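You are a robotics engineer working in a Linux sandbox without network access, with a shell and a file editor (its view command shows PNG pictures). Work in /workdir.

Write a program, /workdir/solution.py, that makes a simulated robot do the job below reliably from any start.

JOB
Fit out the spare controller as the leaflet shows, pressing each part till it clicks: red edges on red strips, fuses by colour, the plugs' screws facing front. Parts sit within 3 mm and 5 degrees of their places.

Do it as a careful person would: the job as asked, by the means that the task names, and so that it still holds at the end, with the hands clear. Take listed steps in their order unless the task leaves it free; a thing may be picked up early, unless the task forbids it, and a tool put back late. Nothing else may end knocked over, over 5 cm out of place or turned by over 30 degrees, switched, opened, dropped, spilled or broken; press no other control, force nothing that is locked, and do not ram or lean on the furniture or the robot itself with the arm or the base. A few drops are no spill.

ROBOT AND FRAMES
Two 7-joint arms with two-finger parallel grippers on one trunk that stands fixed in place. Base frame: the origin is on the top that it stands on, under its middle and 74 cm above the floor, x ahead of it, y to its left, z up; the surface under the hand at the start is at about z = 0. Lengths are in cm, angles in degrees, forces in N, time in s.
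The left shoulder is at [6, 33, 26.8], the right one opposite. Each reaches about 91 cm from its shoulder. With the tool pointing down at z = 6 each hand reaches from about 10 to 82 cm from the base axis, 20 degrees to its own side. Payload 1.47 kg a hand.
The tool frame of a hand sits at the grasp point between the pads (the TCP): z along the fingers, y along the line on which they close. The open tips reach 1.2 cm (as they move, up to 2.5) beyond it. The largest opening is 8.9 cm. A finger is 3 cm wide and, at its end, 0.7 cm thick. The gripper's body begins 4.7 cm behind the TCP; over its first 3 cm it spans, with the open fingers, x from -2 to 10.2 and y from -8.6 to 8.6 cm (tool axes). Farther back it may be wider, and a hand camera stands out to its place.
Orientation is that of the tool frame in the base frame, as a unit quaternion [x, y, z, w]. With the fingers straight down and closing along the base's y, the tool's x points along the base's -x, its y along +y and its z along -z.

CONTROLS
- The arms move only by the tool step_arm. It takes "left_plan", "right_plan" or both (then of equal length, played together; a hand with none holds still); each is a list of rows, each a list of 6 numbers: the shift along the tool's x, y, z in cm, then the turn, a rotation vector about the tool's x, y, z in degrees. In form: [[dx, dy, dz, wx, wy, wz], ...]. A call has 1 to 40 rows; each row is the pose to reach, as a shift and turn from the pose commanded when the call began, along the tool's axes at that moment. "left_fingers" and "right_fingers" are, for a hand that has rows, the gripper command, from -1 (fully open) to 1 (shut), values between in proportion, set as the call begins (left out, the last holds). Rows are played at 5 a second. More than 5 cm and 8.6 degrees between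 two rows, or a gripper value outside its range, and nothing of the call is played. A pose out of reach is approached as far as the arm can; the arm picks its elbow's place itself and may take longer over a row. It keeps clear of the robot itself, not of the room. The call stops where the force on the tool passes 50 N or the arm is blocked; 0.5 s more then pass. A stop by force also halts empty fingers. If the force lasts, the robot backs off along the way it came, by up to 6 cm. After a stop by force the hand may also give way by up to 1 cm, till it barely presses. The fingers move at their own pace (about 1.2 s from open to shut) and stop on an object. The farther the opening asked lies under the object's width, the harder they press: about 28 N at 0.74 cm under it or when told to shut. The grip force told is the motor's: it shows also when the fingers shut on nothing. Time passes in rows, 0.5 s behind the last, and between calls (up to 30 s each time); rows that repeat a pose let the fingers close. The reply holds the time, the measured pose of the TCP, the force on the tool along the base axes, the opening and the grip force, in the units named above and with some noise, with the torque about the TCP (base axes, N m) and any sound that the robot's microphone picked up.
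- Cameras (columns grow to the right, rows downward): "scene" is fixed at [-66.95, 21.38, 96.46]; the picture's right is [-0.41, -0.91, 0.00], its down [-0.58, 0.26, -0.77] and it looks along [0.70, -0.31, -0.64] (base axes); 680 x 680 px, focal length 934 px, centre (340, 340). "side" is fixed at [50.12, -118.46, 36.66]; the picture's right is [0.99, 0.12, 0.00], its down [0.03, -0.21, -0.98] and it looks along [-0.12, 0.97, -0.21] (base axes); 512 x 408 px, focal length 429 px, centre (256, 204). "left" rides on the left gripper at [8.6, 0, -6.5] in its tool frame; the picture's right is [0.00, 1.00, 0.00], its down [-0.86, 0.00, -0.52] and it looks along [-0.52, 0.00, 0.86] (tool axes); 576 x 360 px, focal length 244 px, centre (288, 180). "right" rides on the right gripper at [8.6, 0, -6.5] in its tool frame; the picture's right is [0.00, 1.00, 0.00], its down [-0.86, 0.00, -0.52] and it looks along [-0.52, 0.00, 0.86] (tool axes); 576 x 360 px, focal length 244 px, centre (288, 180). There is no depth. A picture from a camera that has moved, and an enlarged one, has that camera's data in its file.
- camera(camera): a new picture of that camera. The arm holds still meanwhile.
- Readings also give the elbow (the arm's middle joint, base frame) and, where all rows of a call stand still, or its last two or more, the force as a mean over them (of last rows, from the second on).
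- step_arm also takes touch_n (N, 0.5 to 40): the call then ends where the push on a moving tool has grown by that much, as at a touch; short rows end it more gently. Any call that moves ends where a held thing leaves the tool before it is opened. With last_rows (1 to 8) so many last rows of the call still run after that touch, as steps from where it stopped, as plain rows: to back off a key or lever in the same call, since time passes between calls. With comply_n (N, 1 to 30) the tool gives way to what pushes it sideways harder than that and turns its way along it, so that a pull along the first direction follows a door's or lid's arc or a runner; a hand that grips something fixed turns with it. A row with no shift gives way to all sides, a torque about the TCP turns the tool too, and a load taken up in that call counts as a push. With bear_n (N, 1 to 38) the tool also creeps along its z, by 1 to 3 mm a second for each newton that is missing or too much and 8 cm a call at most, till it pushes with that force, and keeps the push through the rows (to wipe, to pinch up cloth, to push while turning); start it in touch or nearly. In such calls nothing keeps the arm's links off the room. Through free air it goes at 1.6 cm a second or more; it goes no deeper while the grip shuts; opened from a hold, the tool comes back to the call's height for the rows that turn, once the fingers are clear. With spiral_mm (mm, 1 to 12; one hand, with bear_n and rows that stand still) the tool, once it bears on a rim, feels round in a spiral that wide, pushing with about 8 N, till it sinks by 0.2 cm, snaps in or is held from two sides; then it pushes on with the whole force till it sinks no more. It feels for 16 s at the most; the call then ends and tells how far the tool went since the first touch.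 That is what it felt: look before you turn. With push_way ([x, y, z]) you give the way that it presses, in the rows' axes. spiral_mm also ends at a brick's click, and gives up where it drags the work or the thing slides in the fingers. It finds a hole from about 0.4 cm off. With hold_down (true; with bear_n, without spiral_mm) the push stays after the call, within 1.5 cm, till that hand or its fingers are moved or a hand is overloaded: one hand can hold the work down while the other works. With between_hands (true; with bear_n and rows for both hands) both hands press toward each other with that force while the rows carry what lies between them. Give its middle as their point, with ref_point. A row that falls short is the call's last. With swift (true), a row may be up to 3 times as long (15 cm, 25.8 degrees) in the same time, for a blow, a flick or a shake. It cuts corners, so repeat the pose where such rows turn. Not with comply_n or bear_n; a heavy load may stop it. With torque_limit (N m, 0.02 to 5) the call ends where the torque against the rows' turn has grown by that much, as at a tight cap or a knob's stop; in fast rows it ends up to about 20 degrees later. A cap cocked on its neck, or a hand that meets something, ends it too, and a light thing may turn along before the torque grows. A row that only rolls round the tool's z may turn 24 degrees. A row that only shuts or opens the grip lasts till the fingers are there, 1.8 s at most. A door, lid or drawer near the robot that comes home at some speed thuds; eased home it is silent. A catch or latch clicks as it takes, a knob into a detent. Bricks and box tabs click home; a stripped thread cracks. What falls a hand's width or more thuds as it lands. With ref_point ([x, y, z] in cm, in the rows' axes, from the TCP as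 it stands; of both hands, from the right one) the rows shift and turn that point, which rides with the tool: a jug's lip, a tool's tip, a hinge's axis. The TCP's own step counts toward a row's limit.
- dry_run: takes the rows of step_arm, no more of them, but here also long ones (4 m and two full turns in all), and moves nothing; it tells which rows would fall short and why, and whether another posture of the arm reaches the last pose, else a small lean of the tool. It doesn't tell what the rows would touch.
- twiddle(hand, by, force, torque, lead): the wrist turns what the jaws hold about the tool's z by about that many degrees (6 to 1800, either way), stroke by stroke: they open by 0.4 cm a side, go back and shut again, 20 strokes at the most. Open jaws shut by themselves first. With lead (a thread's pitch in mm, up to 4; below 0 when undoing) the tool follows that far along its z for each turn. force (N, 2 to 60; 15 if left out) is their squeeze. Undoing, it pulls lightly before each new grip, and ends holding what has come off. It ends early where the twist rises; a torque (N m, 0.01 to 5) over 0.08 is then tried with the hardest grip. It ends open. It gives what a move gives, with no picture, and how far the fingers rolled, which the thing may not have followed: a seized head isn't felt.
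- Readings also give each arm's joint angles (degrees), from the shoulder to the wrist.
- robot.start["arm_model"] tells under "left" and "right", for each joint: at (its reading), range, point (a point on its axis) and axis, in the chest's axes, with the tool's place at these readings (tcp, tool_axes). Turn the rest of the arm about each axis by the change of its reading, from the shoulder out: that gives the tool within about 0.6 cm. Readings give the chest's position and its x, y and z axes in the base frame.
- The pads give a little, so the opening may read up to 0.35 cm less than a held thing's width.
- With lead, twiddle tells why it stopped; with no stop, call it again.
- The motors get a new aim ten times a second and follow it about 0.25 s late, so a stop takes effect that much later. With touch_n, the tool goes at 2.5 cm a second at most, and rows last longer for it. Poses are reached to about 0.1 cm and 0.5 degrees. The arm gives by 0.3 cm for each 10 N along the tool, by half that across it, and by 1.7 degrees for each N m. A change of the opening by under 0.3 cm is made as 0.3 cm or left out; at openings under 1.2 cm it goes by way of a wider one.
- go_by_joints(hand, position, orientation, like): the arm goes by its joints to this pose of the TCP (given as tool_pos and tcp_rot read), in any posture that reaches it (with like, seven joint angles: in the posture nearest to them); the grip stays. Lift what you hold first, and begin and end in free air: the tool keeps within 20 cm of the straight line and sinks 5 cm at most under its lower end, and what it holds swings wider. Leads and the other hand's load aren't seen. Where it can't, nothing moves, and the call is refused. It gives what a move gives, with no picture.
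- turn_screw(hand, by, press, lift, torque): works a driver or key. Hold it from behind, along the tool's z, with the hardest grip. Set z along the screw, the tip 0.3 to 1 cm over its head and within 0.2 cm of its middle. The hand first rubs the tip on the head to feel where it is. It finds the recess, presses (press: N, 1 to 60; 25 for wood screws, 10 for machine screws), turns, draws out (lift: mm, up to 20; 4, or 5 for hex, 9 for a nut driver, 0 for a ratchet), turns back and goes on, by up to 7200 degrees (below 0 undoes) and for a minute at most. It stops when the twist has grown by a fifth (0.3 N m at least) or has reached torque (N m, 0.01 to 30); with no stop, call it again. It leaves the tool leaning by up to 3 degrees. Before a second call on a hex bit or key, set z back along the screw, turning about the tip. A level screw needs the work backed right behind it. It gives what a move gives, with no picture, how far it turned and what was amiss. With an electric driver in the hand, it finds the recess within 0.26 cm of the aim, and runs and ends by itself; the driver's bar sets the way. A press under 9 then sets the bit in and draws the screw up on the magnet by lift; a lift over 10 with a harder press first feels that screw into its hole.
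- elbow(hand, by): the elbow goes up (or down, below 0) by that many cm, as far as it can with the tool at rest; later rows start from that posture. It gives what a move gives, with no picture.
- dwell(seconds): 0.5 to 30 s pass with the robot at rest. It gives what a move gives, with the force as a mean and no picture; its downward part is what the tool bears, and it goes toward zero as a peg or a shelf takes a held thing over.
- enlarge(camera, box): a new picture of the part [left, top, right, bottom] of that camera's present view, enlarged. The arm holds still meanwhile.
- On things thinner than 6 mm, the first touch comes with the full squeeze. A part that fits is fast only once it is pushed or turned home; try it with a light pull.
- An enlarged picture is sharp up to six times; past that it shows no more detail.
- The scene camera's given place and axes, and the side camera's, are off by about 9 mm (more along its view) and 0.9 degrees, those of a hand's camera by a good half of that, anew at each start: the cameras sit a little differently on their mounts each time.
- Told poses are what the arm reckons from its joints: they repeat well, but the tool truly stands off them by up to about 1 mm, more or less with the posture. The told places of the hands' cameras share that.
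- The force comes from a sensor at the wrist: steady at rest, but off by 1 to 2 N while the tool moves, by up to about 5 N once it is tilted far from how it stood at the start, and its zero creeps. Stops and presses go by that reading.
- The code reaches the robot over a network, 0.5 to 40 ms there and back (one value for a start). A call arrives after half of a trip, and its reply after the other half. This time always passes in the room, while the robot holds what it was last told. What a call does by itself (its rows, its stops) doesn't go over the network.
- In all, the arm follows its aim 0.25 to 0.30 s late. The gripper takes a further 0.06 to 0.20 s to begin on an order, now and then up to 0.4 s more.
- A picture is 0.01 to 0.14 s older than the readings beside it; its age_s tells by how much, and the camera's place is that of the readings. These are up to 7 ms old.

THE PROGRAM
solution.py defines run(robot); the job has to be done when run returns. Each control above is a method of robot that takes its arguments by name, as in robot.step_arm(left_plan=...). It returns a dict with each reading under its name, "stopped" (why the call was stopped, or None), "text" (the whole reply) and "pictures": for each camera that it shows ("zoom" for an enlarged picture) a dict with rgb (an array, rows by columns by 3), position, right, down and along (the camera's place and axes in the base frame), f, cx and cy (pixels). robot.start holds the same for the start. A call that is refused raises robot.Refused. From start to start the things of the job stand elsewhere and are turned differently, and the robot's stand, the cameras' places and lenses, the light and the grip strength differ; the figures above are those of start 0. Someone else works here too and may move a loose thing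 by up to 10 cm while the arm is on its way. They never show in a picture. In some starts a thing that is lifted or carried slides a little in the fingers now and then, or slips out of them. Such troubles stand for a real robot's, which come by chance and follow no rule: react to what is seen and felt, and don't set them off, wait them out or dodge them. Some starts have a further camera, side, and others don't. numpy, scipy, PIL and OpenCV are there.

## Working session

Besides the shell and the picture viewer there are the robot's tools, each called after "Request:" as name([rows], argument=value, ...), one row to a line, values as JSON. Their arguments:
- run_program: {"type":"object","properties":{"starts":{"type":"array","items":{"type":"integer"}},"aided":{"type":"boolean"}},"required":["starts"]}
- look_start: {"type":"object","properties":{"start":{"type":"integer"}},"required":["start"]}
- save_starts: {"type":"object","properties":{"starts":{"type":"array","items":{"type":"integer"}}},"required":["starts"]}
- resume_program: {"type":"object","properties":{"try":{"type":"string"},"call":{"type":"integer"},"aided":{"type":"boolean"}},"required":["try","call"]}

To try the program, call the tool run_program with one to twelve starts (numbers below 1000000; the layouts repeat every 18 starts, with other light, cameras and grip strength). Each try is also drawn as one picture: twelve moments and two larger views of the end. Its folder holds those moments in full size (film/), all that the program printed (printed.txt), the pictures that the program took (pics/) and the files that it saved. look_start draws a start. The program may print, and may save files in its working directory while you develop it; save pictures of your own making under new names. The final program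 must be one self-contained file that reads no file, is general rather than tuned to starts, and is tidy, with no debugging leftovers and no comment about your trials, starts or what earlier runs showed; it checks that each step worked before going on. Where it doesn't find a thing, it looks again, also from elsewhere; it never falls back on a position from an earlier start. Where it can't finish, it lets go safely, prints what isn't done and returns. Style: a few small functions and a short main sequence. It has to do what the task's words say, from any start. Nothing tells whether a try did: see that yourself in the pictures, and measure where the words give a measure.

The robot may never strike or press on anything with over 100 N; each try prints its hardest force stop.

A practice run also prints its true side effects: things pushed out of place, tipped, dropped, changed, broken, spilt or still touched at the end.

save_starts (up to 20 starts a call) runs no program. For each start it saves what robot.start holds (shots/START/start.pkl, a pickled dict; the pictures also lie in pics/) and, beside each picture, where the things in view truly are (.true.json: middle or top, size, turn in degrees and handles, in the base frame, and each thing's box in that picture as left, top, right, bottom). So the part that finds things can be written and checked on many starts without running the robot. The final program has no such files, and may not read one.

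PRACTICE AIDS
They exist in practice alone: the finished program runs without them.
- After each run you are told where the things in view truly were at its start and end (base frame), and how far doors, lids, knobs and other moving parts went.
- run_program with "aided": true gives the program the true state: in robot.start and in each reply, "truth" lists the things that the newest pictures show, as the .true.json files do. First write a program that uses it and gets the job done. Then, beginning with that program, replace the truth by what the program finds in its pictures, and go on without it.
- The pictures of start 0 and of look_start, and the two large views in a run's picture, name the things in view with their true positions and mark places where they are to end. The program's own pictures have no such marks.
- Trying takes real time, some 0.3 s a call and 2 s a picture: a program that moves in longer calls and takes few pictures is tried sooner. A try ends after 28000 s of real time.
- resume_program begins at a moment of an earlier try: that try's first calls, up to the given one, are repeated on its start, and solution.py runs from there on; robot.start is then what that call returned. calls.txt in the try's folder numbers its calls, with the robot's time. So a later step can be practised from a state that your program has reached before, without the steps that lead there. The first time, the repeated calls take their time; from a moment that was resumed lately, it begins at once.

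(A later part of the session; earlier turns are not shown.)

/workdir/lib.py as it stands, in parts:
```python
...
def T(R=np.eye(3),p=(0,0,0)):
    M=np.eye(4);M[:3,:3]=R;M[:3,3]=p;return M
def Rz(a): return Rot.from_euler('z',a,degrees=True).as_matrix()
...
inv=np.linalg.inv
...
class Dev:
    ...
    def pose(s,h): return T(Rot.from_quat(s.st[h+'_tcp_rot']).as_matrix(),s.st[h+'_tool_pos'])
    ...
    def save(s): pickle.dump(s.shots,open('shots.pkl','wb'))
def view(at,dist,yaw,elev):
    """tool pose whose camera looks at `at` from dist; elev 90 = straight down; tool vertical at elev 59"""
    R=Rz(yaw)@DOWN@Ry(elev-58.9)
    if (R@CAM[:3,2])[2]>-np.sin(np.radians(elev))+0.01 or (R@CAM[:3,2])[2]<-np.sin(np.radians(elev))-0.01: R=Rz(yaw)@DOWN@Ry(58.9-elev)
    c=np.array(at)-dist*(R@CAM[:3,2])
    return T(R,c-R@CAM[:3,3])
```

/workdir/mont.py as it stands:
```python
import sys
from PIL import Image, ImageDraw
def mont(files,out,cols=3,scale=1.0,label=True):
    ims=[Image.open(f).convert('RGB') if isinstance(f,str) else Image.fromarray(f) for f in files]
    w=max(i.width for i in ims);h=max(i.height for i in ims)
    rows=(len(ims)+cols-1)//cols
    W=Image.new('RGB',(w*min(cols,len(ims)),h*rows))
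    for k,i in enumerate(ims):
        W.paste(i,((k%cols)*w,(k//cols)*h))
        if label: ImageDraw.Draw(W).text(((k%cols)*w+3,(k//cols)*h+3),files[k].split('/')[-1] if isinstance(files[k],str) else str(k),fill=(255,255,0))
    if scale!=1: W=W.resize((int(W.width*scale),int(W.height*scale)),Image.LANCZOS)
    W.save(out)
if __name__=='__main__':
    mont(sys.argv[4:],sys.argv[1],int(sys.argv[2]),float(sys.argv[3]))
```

View /workdir/v/a.png

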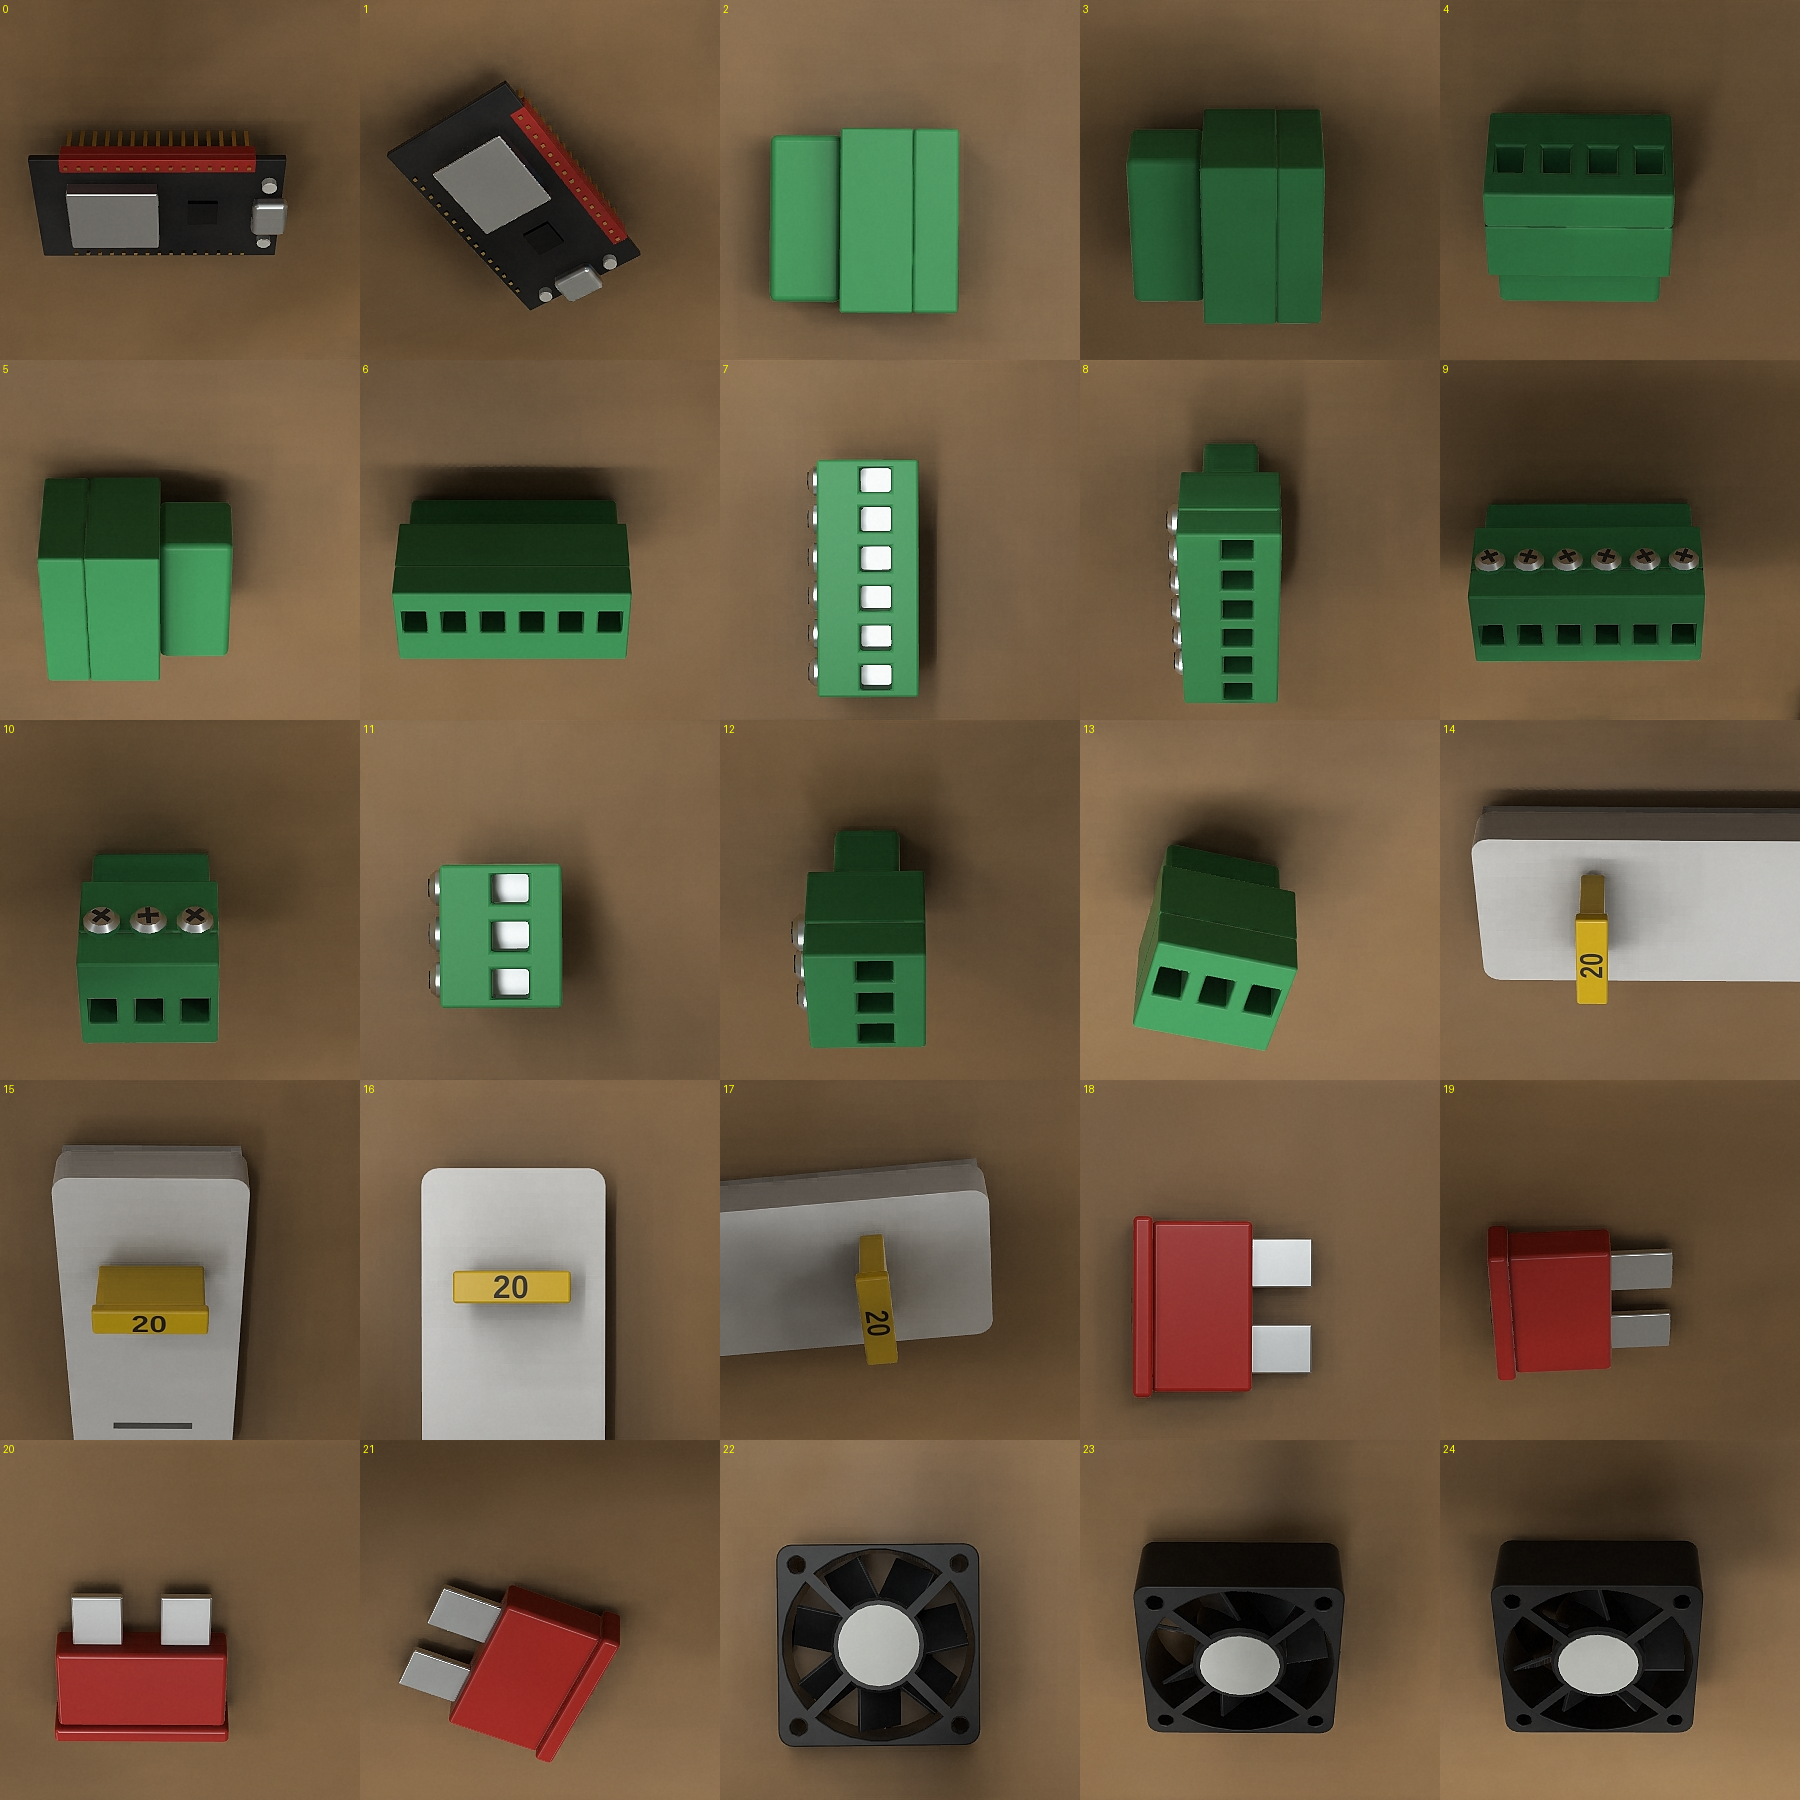

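View /workdir/v/b.png

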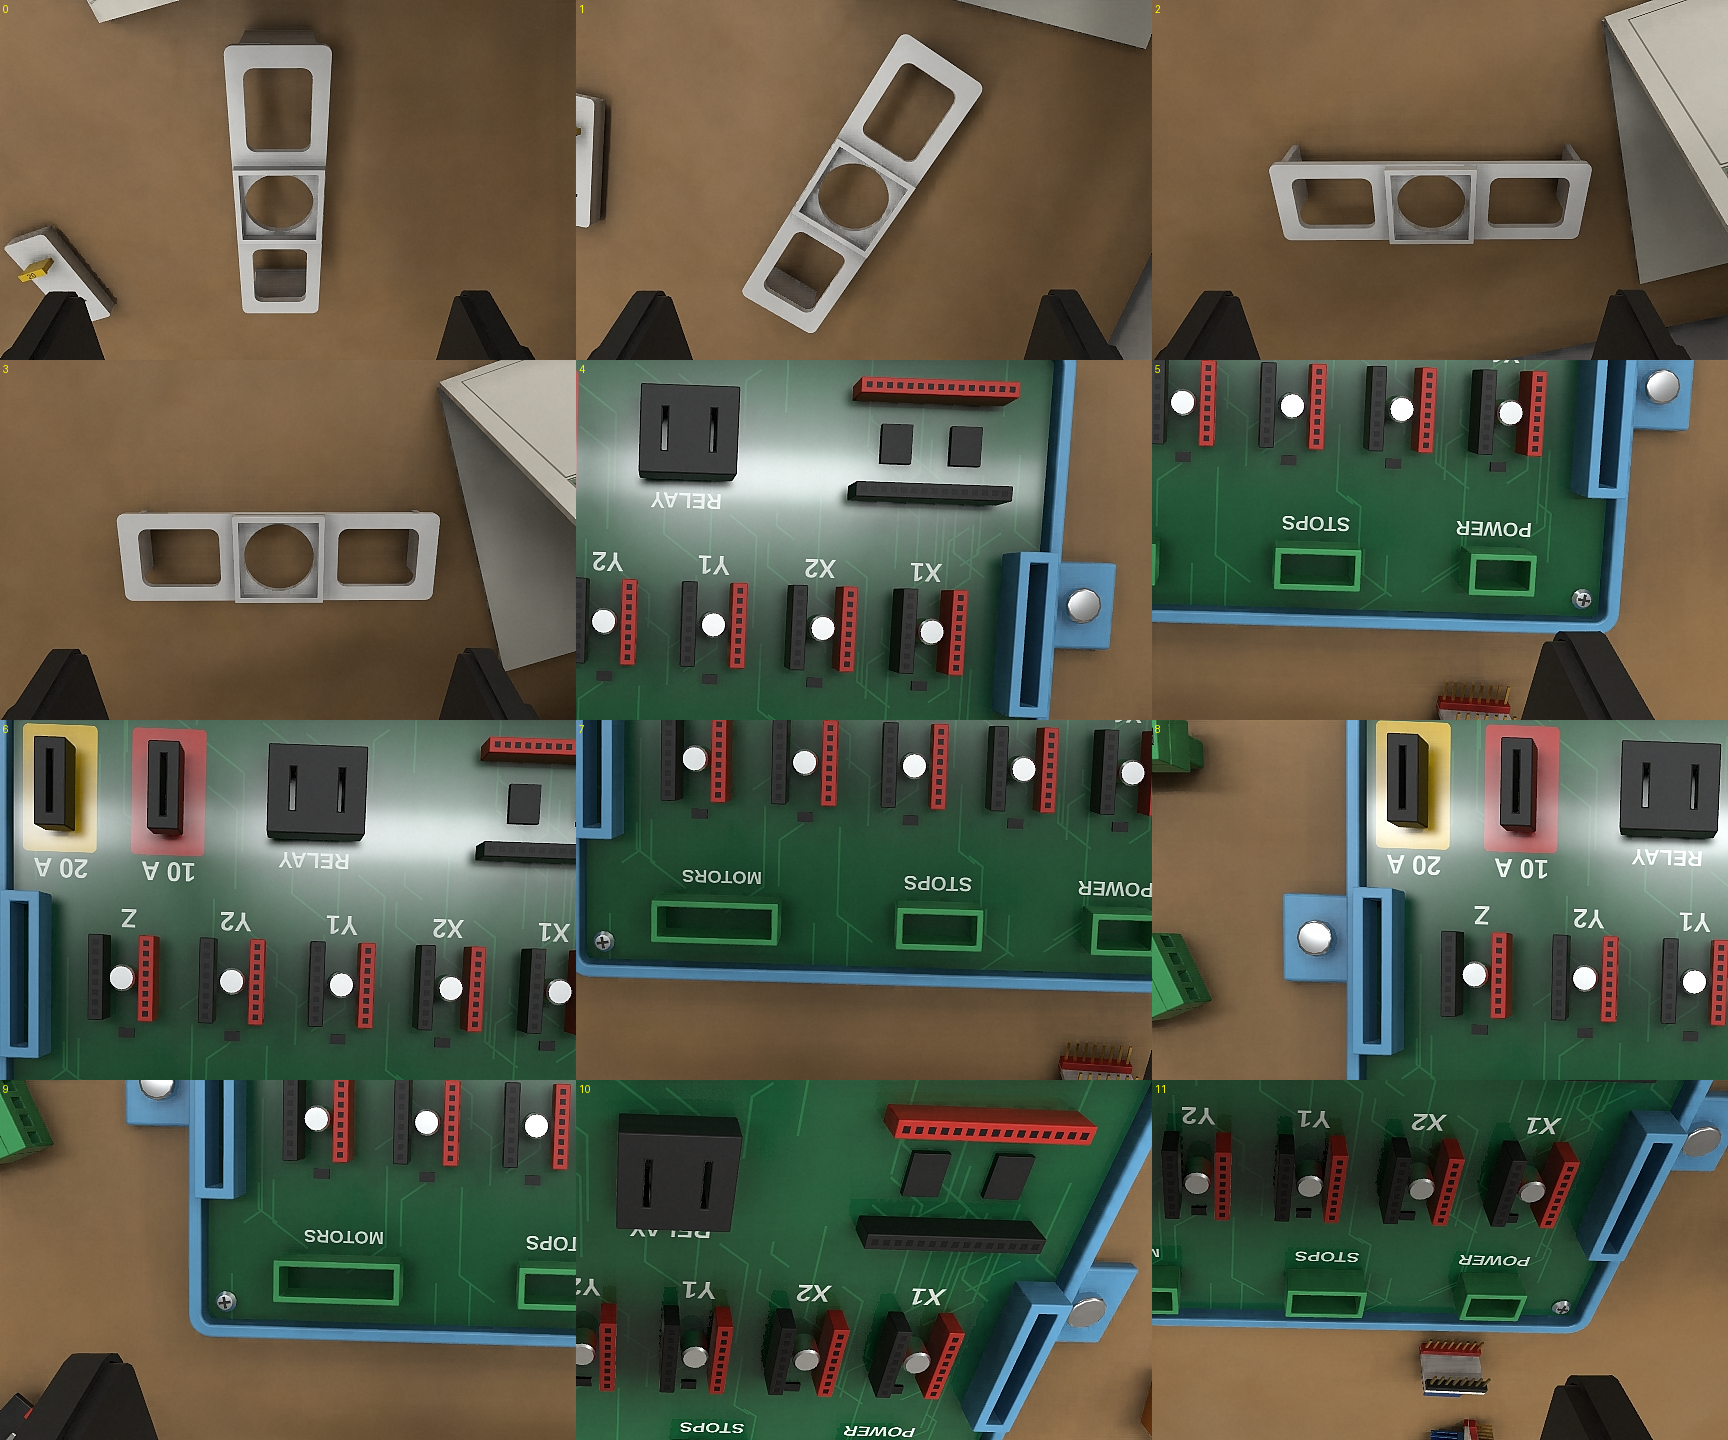

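```bash
cd /workdir; cat > ba.py <<'E'
import pickle,cv2,numpy as np,itertools
from lib import *
from scipy.optimize import least_squares
S=pickle.load(open('runs/005_start2/shots.pkl','rb'))
def camT(p):
    R=np.array([p['right'],p['down'],p['along']]).T;U,_,V=np.linalg.svd(R);return T(U@V,p['position'])
def dT(x): return T(Rot.from_rotvec(x[3:6]).as_matrix(),x[:3])
if __name__=='__main__':
    B=[p for p in S[:42] if p['tag']=='boardz']
    sift=cv2.SIFT_create(contrastThreshold=0.02)
    # rectify to plane z=0.8 for matching
    F=[]
    for p in B:
        C=camT(p);K=np.array([[p['f'],0,p['cx']-.5],[0,p['f'],p['cy']-.5],[0,0,1]]);W=inv(C)
        A=np.array([[1/40,0,28.5-14],[0,-1/40,-13.5+14],[0,0,0.9],[0,0,1]])
        H=K@(W@A)[:3]
        im=cv2.warpPerspective(p['rgb'],H,(1120,1120),flags=cv2.WARP_INVERSE_MAP|cv2.INTER_LINEAR)
        m=cv2.erode(cv2.warpPerspective(np.full(p['rgb'].shape[:2],255,np.uint8),H,(1120,1120),flags=cv2.WARP_INVERSE_MAP),np.ones((15,15)))
        k,dsc=sift.detectAndCompute(cv2.cvtColor(im,cv2.COLOR_RGB2GRAY),m)
        q=np.array([x.pt for x in k]);u=(H@np.c_[q,np.ones(len(q))].T).T;u=u[:,:2]/u[:,2:]
        F.append((q,dsc,np.c_[(u-K[:2,2])/p['f'],np.ones(len(u))],C))
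    M=[]
    for i,j in itertools.combinations(range(len(B)),2):
        if i//6==j//6: continue
        for a,b in cv2.BFMatcher().knnMatch(F[i][1],F[j][1],k=2):
            if a.distance<0.65*b.distance and np.linalg.norm(F[i][0][a.queryIdx]-F[j][0][a.trainIdx])<60: M.append((i,j,F[i][2][a.queryIdx],F[j][2][a.trainIdx]))
    print(len(M))
    I=np.array([m[0] for m in M]);J=np.array([m[1] for m in M]);a=np.array([m[2] for m in M]);b=np.array([m[3] for m in M])
    def tri(x):
        Cs=np.array([f[3]@dT(x) for f in F])
        sc=np.array([1+x[6],1+x[6],1])
        da=np.einsum('nij,nj->ni',Cs[I,:3,:3],a*sc);db=np.einsum('nij,nj->ni',Cs[J,:3,:3],b*sc);oa=Cs[I,:3,3];ob=Cs[J,:3,3]
        n=np.cross(da,db);nn=np.linalg.norm(n,axis=1);r=((ob-oa)*n).sum(1)/nn
        t=(np.cross(ob-oa,db)*n).sum(1)/nn**2
        return r,oa+da*t[:,None]
    for fixf in (1e4,0):
        r=least_squares(lambda x:np.r_[tri(x)[0],x[6]*fixf],np.zeros(7),loss='cauchy',f_scale=0.02)
        res,P=tri(r.x);print(r.x.round(4),np.median(abs(res)),(abs(res)<.03).mean())
        ok=abs(res)<.02;h,e=np.histogram(P[ok,2],np.arange(-0.5,2.2,.05));print([(round(x,2),int(y)) for x,y in zip(e,h) if y>8])
        if fixf: np.save('cal005.npy',r.x)
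E
python3 ba.py
```

```text
11217
[ 0.2859 -0.323   0.9631  0.0067  0.0074 -0.0037  0.    ] 0.012167991901186602 0.8091290006240528
[(np.float64(0.25), 9), (np.float64(1.15), 103), (np.float64(1.2), 2803), (np.float64(1.25), 3591), (np.float64(1.3), 529), (np.float64(1.35), 30), (np.float64(1.4), 18), (np.float64(1.45), 35), (np.float64(1.5), 12), (np.float64(1.75), 11), (np.float64(1.9), 10), (np.float64(2.0), 71), (np.float64(2.05), 130), (np.float64(2.1), 57)]
[ 0.289  -0.3164  0.9886  0.0071  0.0073 -0.0035  0.0038] 0.01214108735833706 0.8036908264241776
[(np.float64(0.25), 10), (np.float64(1.15), 112), (np.float64(1.2), 2524), (np.float64(1.25), 3878), (np.float64(1.3), 554), (np.float64(1.35), 34), (np.float64(1.4), 17), (np.float64(1.45), 37), (np.float64(1.5), 13), (np.float64(1.75), 12), (np.float64(1.95), 9), (np.float64(2.0), 67), (np.float64(2.05), 126), (np.float64(2.1), 65)]
```

```bash
cd /workdir; cat > ortho.py <<'E'
from ba import *
x=np.load('cal005.npy')
def ortho(ps,Tb,z,ext,s,cal=x):
    out=[];W_=int((ext[1]-ext[0])*s);H_=int((ext[3]-ext[2])*s)
    for p in ps:
        C=camT(p)@dT(cal);K=np.array([[p['f'],0,p['cx']-.5],[0,p['f'],p['cy']-.5],[0,0,1]])
        A=np.array([[1/s,0,ext[0]],[0,-1/s,ext[3]],[0,0,z],[0,0,1]]);H=K@(inv(C)@Tb@A)[:3]
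        im=cv2.warpPerspective(p['rgb'].astype(np.float32),H,(W_,H_),flags=cv2.WARP_INVERSE_MAP|cv2.INTER_LINEAR,borderValue=(np.nan,)*3)
        out.append(im)
    return np.nan_to_num(np.nanmedian(out,0)).astype(np.uint8).copy()
def grid(im,ext,s,step=1):
    for a in np.arange(np.ceil(ext[0]),ext[1],step):
        u=int((a-ext[0])*s);im[::3,u]=255;cv2.putText(im,'%g'%a,(u+2,12),0,.4,(255,255,0))
    for a in np.arange(np.ceil(ext[2]),ext[3],step):
        v=int((ext[3]-a)*s);im[min(v,len(im)-1),::3]=255;cv2.putText(im,'%g'%a,(2,v-2),0,.4,(255,255,0))
    return im
if __name__=='__main__':
    import warnings;warnings.simplefilter('ignore')
    Tb=T(Rz(-45),(28.5,-14,0));ext=(-11.5,11.5,-8,8)
    B=[p for p in S[:42] if p['tag']=='boardz']
    im=ortho(B,Tb,2.08,ext,70)
    cv2.imwrite('v/a.png',grid(im,ext,70)[...,::-1])
E
python3 ortho.py
```

```text
bash:  1458 Killed                     python3 ortho.py
```

View /workdir/v/a.png

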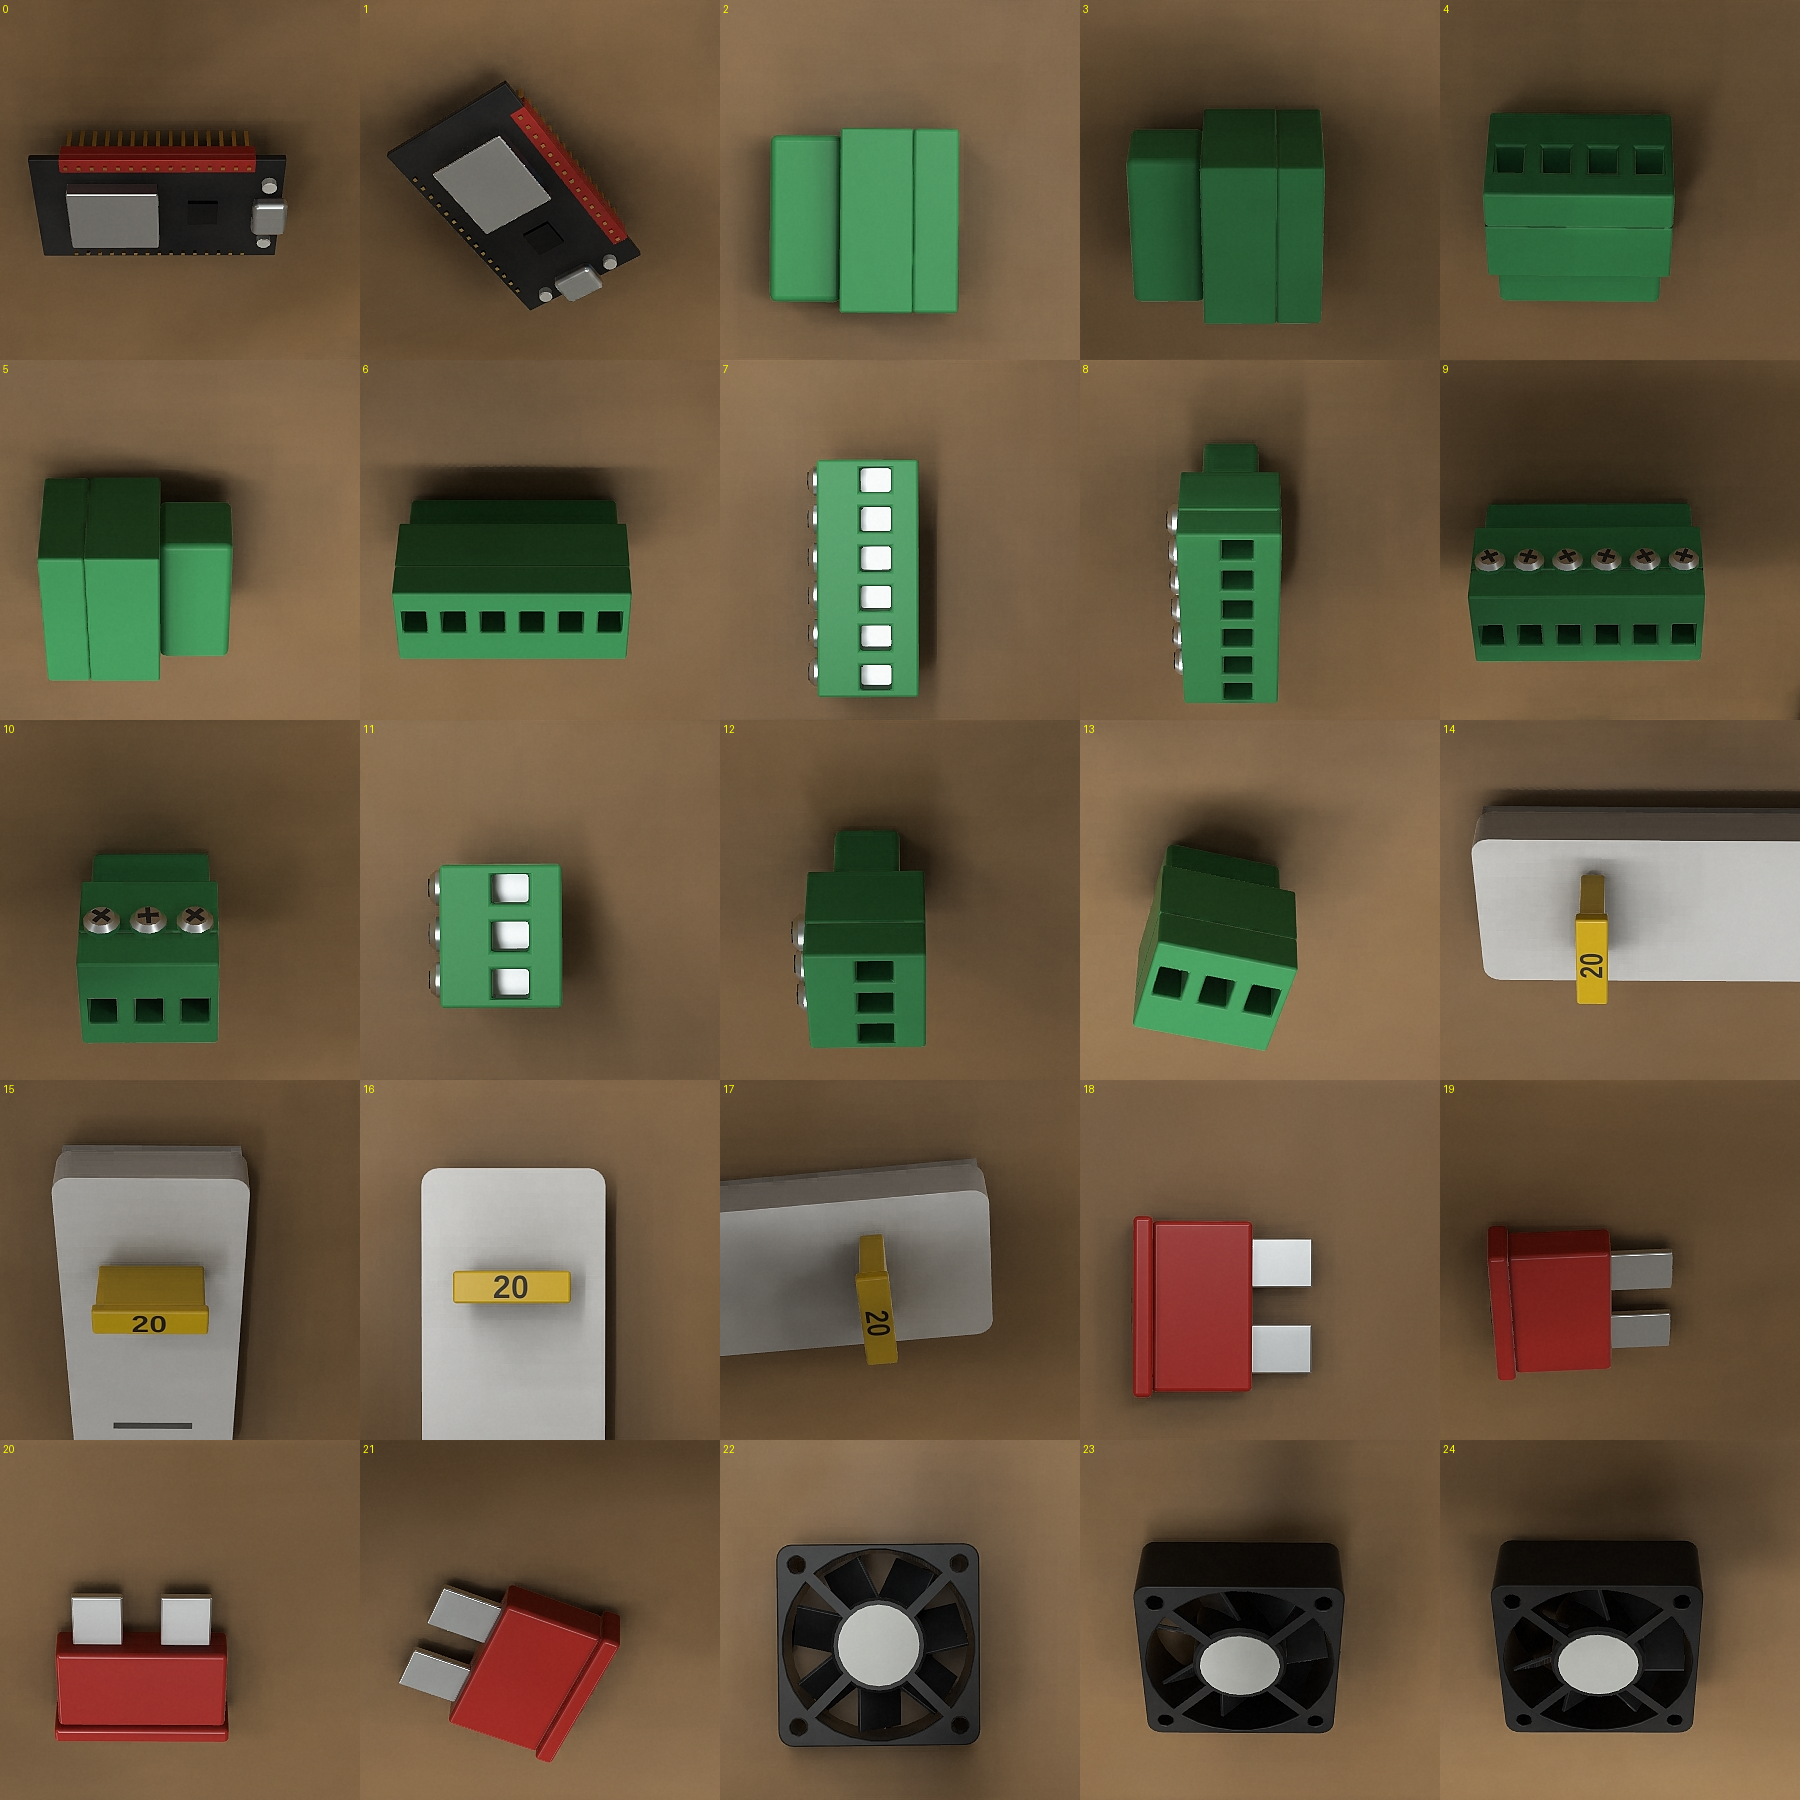

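```bash
cd /workdir; python3 - <<'E'
s=open('ortho.py').read()
s=s.replace("    return np.nan_to_num(np.nanmedian(out,0)).astype(np.uint8).copy()","    return (acc/np.maximum(n,1)).astype(np.uint8)")
s=s.replace("out=[];","acc=0;n=0;").replace("out.append(im)","acc=acc+np.nan_to_num(im);n=n+np.isfinite(im).astype(np.float32)")
s=s.replace("B=[p for p in S[:42] if p['tag']=='boardz']","B=[p for p in S[:7]+S[21:28] if p['tag']=='boardz']")
open('ortho.py','w').write(s)
E
python3 ortho.py && echo ok
```

```text
ok
```

View /workdir/v/a.png

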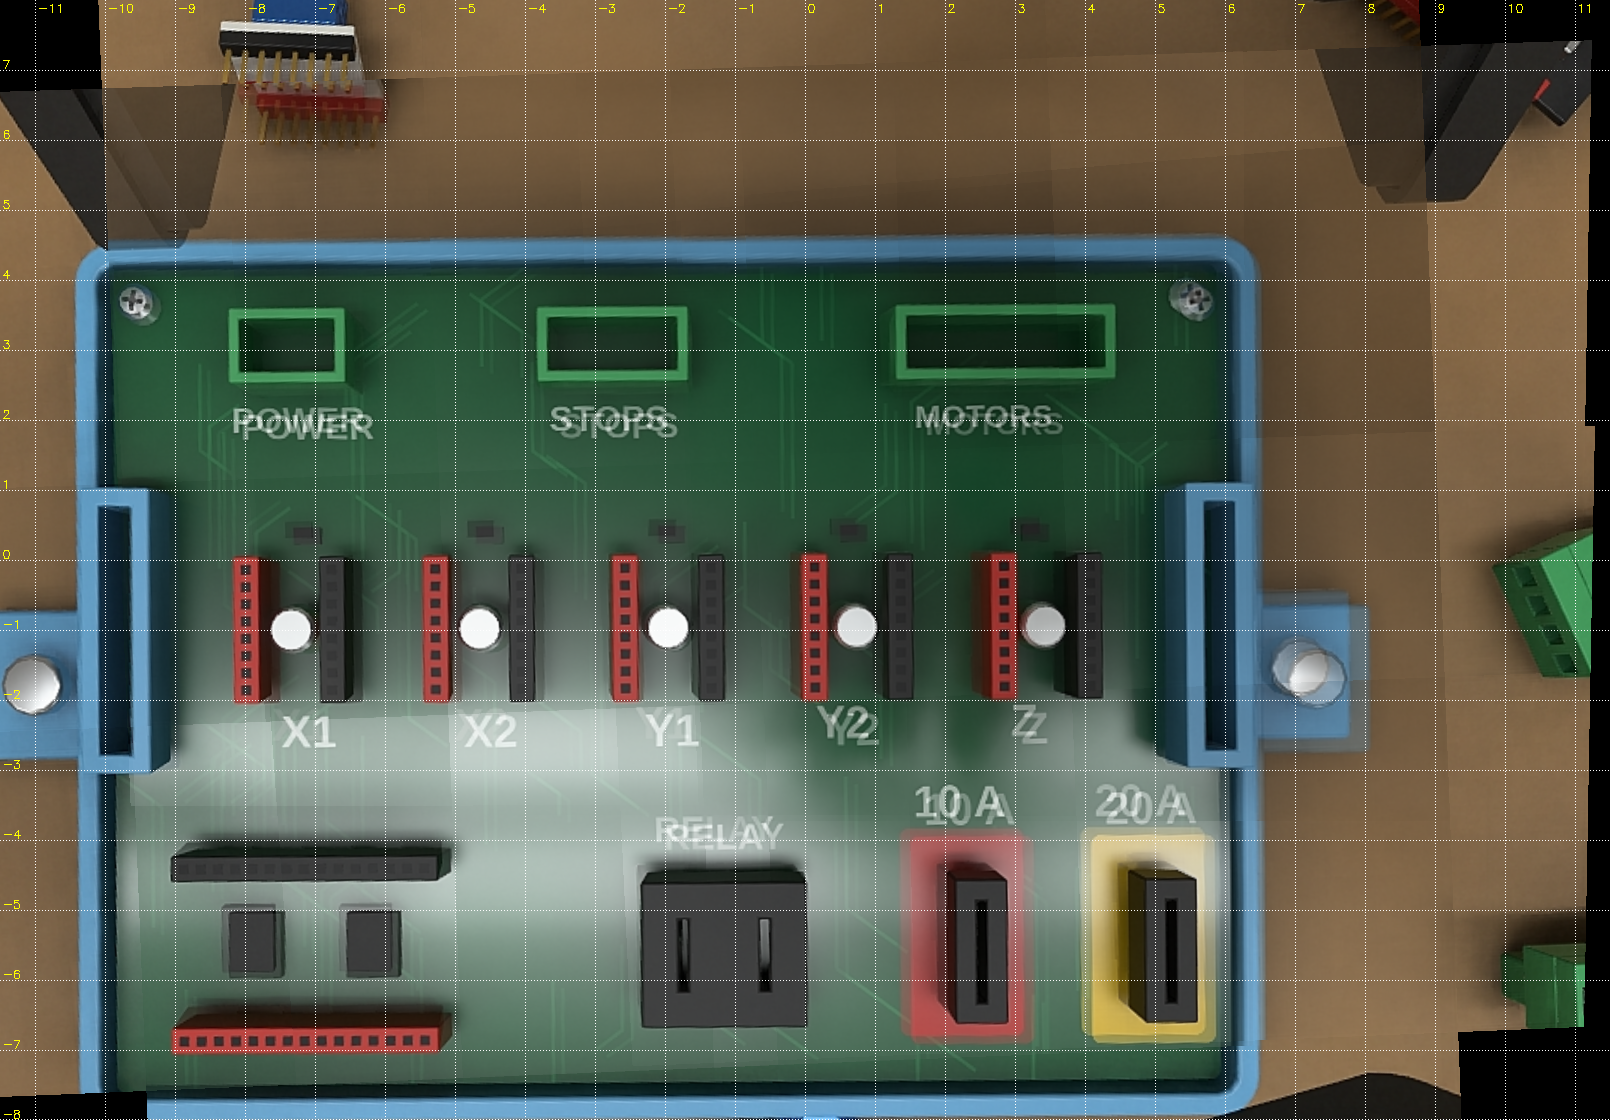

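```bash
cd /workdir; cat > eng.py <<'E'
import itertools
import cv2, numpy as np
from scipy.spatial.transform import Rotation
from scipy.optimize import least_squares
inv=np.linalg.inv
PALETTE = dict(table=(135,103,72), red=(185,50,46), blue=(35,80,150), tray=(90,150,205), green=(65,160,95),
               pcb=(35,90,55), black=(42,42,42), white=(200,200,196), gold=(170,135,60), orange=(215,115,45),
               yellow=(212,168,42), metal=(170,170,168))
NAMES=list(PALETTE)
def tone(rgb):
    r,g,b=np.moveaxis(np.log(np.asarray(rgb,np.float32)+12),-1,0)
    return np.stack([(r+g+b)/6,(r-b)*.7,g-(r+b)/2],-1)
def apply(T,P): return P@T[:3,:3].T+T[:3,3]
def box(colour,x,y,dx,dy,z0,z1): return [(NAMES.index(colour),x-dx/2,y-dy/2,z0,x+dx/2,y+dy/2,z1)]
def ring(colour,x,y,dx,dy,ix,iy,z0,z1):
    return sum((box(colour,x+s*(dx+ix)/4,y,(dx-ix)/2,dy,z0,z1)+box(colour,x,y+s*(dy+iy)/4,ix,(dy-iy)/2,z0,z1) for s in(-1,1)),[])
class Model:
    def __init__(s,boxes):
        b=np.array(boxes,float);s.colour=b[:,0].astype(int);s.lo=b[:,1:4];s.hi=b[:,4:]
class View:
    def __init__(s,p,pose):
        s.rgb=p['rgb'];s.f=p['f'];s.c=np.array([p['cx'],p['cy']])-.5;s.pose=pose;s.tone=tone(cv2.GaussianBlur(s.rgb.astype(np.float32),(0,0),.7))
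    def project(s,P): return P[...,:2]/P[...,2:]*s.f+s.c
    def rays(s,u): return np.c_[(u-s.c)/s.f,np.ones(len(u))]
def cast(scene,rays):
    """scene: (model, camera_from_model). returns depth, colour, normal(cam frame)"""
    depth=np.full(len(rays),1e3);colour=np.zeros(len(rays),int);normal=np.zeros((len(rays),3))
    for m,T in scene:
        o=inv(T)[:3,3];d=(1/(rays@T[:3,:3]+1e-9)).astype(np.float32).T[:,:,None]
        a=(m.lo-o).astype(np.float32).T[:,None]*d;b=(m.hi-o).astype(np.float32).T[:,None]*d
        enter=np.minimum(a,b);t=enter.max(0);t[(t>np.maximum(a,b).min(0))|(t<0)]=2e3
        k=t.argmin(1);i=np.arange(len(rays));t=t[i,k];hit=t<depth
        depth[hit]=t[hit];colour[hit]=m.colour[k[hit]];normal[hit]=T[:3,:3].T[enter[:,i,k].argmax(0)[hit]]
    return depth,colour,normal
EDGES=[(a,np.roll([0,i,j],a)) for a in range(3) for i in(0,1) for j in(0,1)]
def outline(view,m,T,others=(),gap=7):
    step=gap*np.linalg.norm(apply(T,(m.lo+m.hi).mean(0)/2))/view.f
    K,U,A=[],[],[]
    for k,size in enumerate(m.hi-m.lo):
        for a,corner in EDGES:
            n=int(size[a]/step+.6)
            if n:
                U.append(corner+np.outer((np.arange(n)+.5)/n,np.eye(3)[a]));K+=[k]*n;A+=[a]*n
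    K,U,A=np.array(K),np.vstack(U),np.array(A)
    P=apply(T,m.lo[K]+U*(m.hi-m.lo)[K]);u=view.project(P)
    ok=(P[:,2]>1)&(u>4).all(1)&(u<np.array(view.rgb.shape[1::-1])-5).all(1)
    K,U,A,P,u=K[ok],U[ok],A[ok],P[ok],u[ok]
    t=view.project(P+.01*T[:3,:3].T[A])-u;n=t[:,::-1]*[1,-1]/np.linalg.norm(t,axis=1)[:,None]
    scene=[(m,T),*others]
    (d0,c0,n0),(d1,c1,n1)=[cast(scene,view.rays(u+s*.25*n)) for s in(-1,1)]
    ok=(abs(np.minimum(d0,d1)-P[:,2])<.04)&((c0!=c1)|(abs((n0*n1).sum(1))<.9))
    up=view.pose[2,:3];pal=np.array(list(PALETTE.values()),float)
    look=[tone(pal[c]*np.where(c>0,.55+.45*abs(nn@up),.8)[:,None]) for c,nn in((c0,n0),(c1,n1))]
    return K[ok],U[ok],u[ok],n[ok],((look[1]-look[0])*(c0!=c1)[:,None])[ok]
def snap(view,u,n,contrast,radius):
    s=np.arange(-radius-1,radius+1.1,.5);prof=0
    for k in(-1.5,0,1.5):
        q=((u+k*n[:,::-1]*[1,-1])[:,None]+s[:,None]*n[:,None]).astype(np.float32)
        prof=prof+cv2.remap(view.tone,q,None,cv2.INTER_LINEAR,borderMode=cv2.BORDER_REPLICATE)/3
    g=prof[:,2:]-prof[:,:-2];s=s[1:-1];size=np.linalg.norm(contrast,axis=1)[:,None]
    g=np.where(size>.15,(g*contrast[:,None]).sum(2)/(size+1e-9),np.linalg.norm(g,axis=2))
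    peak=(g[:,1:-1]>=g[:,2:])&(g[:,1:-1]>g[:,:-2])
    k=(peak*g[:,1:-1]*np.exp(-(s[1:-1]/radius)**2)).argmax(1)+1;i=np.arange(len(u))
    a,b,c=g[i,k-1],g[i,k],g[i,k+1]
    off=s[k]+.25*np.clip((a-c)/(a-2*b+c-1e-9),-1,1)
    return u+off[:,None]*n,np.clip(b/.08,0,1)*peak[i,k-1]*(b>.015)
def fit(make,x0,sigma,radii=(12,6,3,3),gap=7,ret=False):
    """make(x) -> list of (view, model, cam_from_model, others)"""
    x=np.array(x0,float)
    for R in radii:
        obs=[]
        for v,m,T,o in make(x):
            K,U,u,n,c=outline(v,m,T,o,gap)
            q,w=snap(v,u,n,c,R) if len(u) else (u,np.zeros(0));obs.append((K,U,q,n,w))
        W=np.concatenate([o[4] for o in obs])
        def res(x): return np.concatenate([((v.project(apply(T,m.lo[K]+U*(m.hi-m.lo)[K]))-q)*n).sum(1) for (v,m,T,o),(K,U,q,n,w) in zip(make(x),obs)])
        r=res(x);J=np.array([(res(x+1e-4*e)-r)/1e-4 for e in np.eye(len(x))]).T;dx=np.zeros(len(x))
        for it in range(8):
            w=W/(1+((r+J@dx)/(R/4))**2)/(R*2)
            H=J.T@(J*w[:,None])+np.diag(1/np.square(sigma));dx=-np.linalg.solve(H,J.T@(w*r)+(x-x0)/np.square(sigma))
        x+=dx
    r=r+J@dx
    return x,(W*(abs(r)<1.2)).mean(),np.sqrt(np.diag(inv(H)))
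def draw(v,m,T,o=(),gap=3,im=None):
    im=v.rgb.copy() if im is None else im
    for p in outline(v,m,T,o,gap)[2]: im[int(round(p[1])),int(round(p[0]))]=(255,0,255)
    return im
E
cat > mfit.py <<'E'
import pickle,sys
from eng import *
from ba import S,camT,dT
from lib import T,Rz,Ry,Rx
from mont import mont
class Par:
    """named parameters: P('name',initial)"""
    def __init__(s): s.n=[];s.x=[];s.cur=None
    def __call__(s,name,v=0.):
        if name not in s.n: s.n.append(name);s.x.append(v)
        return (s.x if s.cur is None else s.cur)[s.n.index(name)]
def pfit(build,radii=(10,6,4,3,3),gap=9,sig=None):
    P=Par();build(P)
    def make(x): P.cur=x;return build(P)
    sg=np.array([(sig or {}).get(n,3 if n in('yaw','tilt','roll') else .15) for n in P.n])
    x,q,sd=fit(make,np.array(P.x),sg,radii,gap)
    print('q %.2f'%q,' '.join('%s=%.3f%s'%(n,v,'?' if e>.012 and n not in('yaw','tilt','roll') else '') for n,v,e in zip(P.n,x,sd)))
    return make(x),dict(zip(P.n,x))
def board(P):
    z=P('zb',1.25);zs=P('zs',2.08);b=box('pcb',0,0,P('pcbx',15.8),P('pcby',11.7),z-.16,z)
    b+=ring('tray',0,0,P('tx',16.8),P('ty',12.6),P('tix',16.25),P('tiy',12.05),0,P('zt',1.5))
    for i in range(5):
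        x=P('dx0',0)+(i-2)*P('dp',2.7)
        for s,c in((-1,'red'),(1,'black')): b+=box(c,x+s*P('dr',.635),P('dy',.7),P('sw',.36),P('sl',2.08),z,zs)
    for s,c in((-1,'red'),(1,'black')): b+=box(c,P('cx',-5.2),P('cy',-4)+s*P('cr',1.22),P('cl',3.85),P('cw',.36),z,P('zc',2.08))
    for i,(x,l) in enumerate(((-5.45,1.65),(-.8,2.15),(4.8,3.15))):
        b+=ring('green',P('px%d'%i,x),P('py',4.75),l+P('pl',0),P('pw',1.04),l+P('pil',-.3),P('piw',.74),z,P('zp',2.05))
    for s in(-1,1):
        b+=ring('black',P('rx',.8)+s*P('rs',.58),P('ry',-4),2*P('rs'),P('rw',2.05),P('rsw',.18),P('rsl',1.08),z,P('zr',2.2))
        b+=ring('tray',s*P('bx',7.9),P('by',.7),P('bw',.95),P('bl',4.05),P('biw',.48),P('bil',3.6),z,P('zbr',2.5))
    for i,(x,c) in enumerate(((4.45,'red'),(7.15,'yellow'))):
        b+=ring('black',P('fx%d'%i,x-.05),P('fy',-4),P('fw',.7),P('fl',2.05),P('fsw',.18),P('fsl',1.5),z,P('zf',2.2))
        b+=box(c,P('fpx%d'%i,x-.05),P('fpy',-4),P('fpw',1.7),P('fpl',2.9),z,z+.003)
    return Model(b)
if __name__=='__main__':
    c0=np.load('cal005.npy');V=[View(p,camT(p)) for p in S[:42] if p['tag']=='boardz']
    ctr=T(Rz(-45),(28.5,-14,0))@[-1.95,-1.65,0,1]
    def build(P):
        m=board(P);cal=dT([P('c%d'%i,c0[i]*(1 if i<3 else 20))/(1 if i<3 else 20) for i in range(6)])
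        B=T(Rz(P('yaw',-44.75)),(P('X',ctr[0]),P('Y',ctr[1]),0))
        return [(v,m,inv(v.pose@cal)@B,()) for v in V]
    g,p=pfit(build,gap=14)
    np.save('cal005b.npy',[p['c%d'%i]/(1 if i<3 else 20) for i in range(6)])
    mont([draw(*g[i]) for i in (0,3,4,6,9,10,26,28,29)],'v/a.png',3)
E
time python3 mfit.py
```

```text
q 0.82 zb=1.264 zs=2.054 pcbx=16.044? pcby=11.969? tx=16.752? ty=12.737? tix=16.264? tiy=12.086? zt=1.611 dx0=-0.001 dp=2.717 dr=0.615 dy=0.658 sw=0.372 sl=2.080 cx=-5.229? cy=-3.991 cr=1.231 cl=3.812? cw=0.358 zc=2.076 px0=-5.430? py=4.729? pl=0.003 pw=1.055 pil=-0.298 piw=0.757 zp=2.109 px1=-0.779 px2=4.847? rx=0.779 rs=0.586 ry=-3.993 rw=2.041 rsw=0.130? rsl=1.018? zr=2.203 bx=7.862? by=0.661 bw=0.974 bl=4.051? biw=0.433 bil=3.531? zbr=2.198 fx0=4.459? fy=-3.994 fw=0.723 fl=2.023 fsw=0.142 fsl=1.477? zf=2.108 fpx0=4.470 fpy=-3.994 fpw=1.874 fpl=3.130 fx1=7.170? fpx1=7.181? c0=0.329? c1=-0.360 c2=0.924? c3=0.103 c4=0.102? c5=0.020? yaw=-44.999 X=25.954 Y=-13.761
real	0m8.905s
user	0m9.448s
sys	0m0.346s
```

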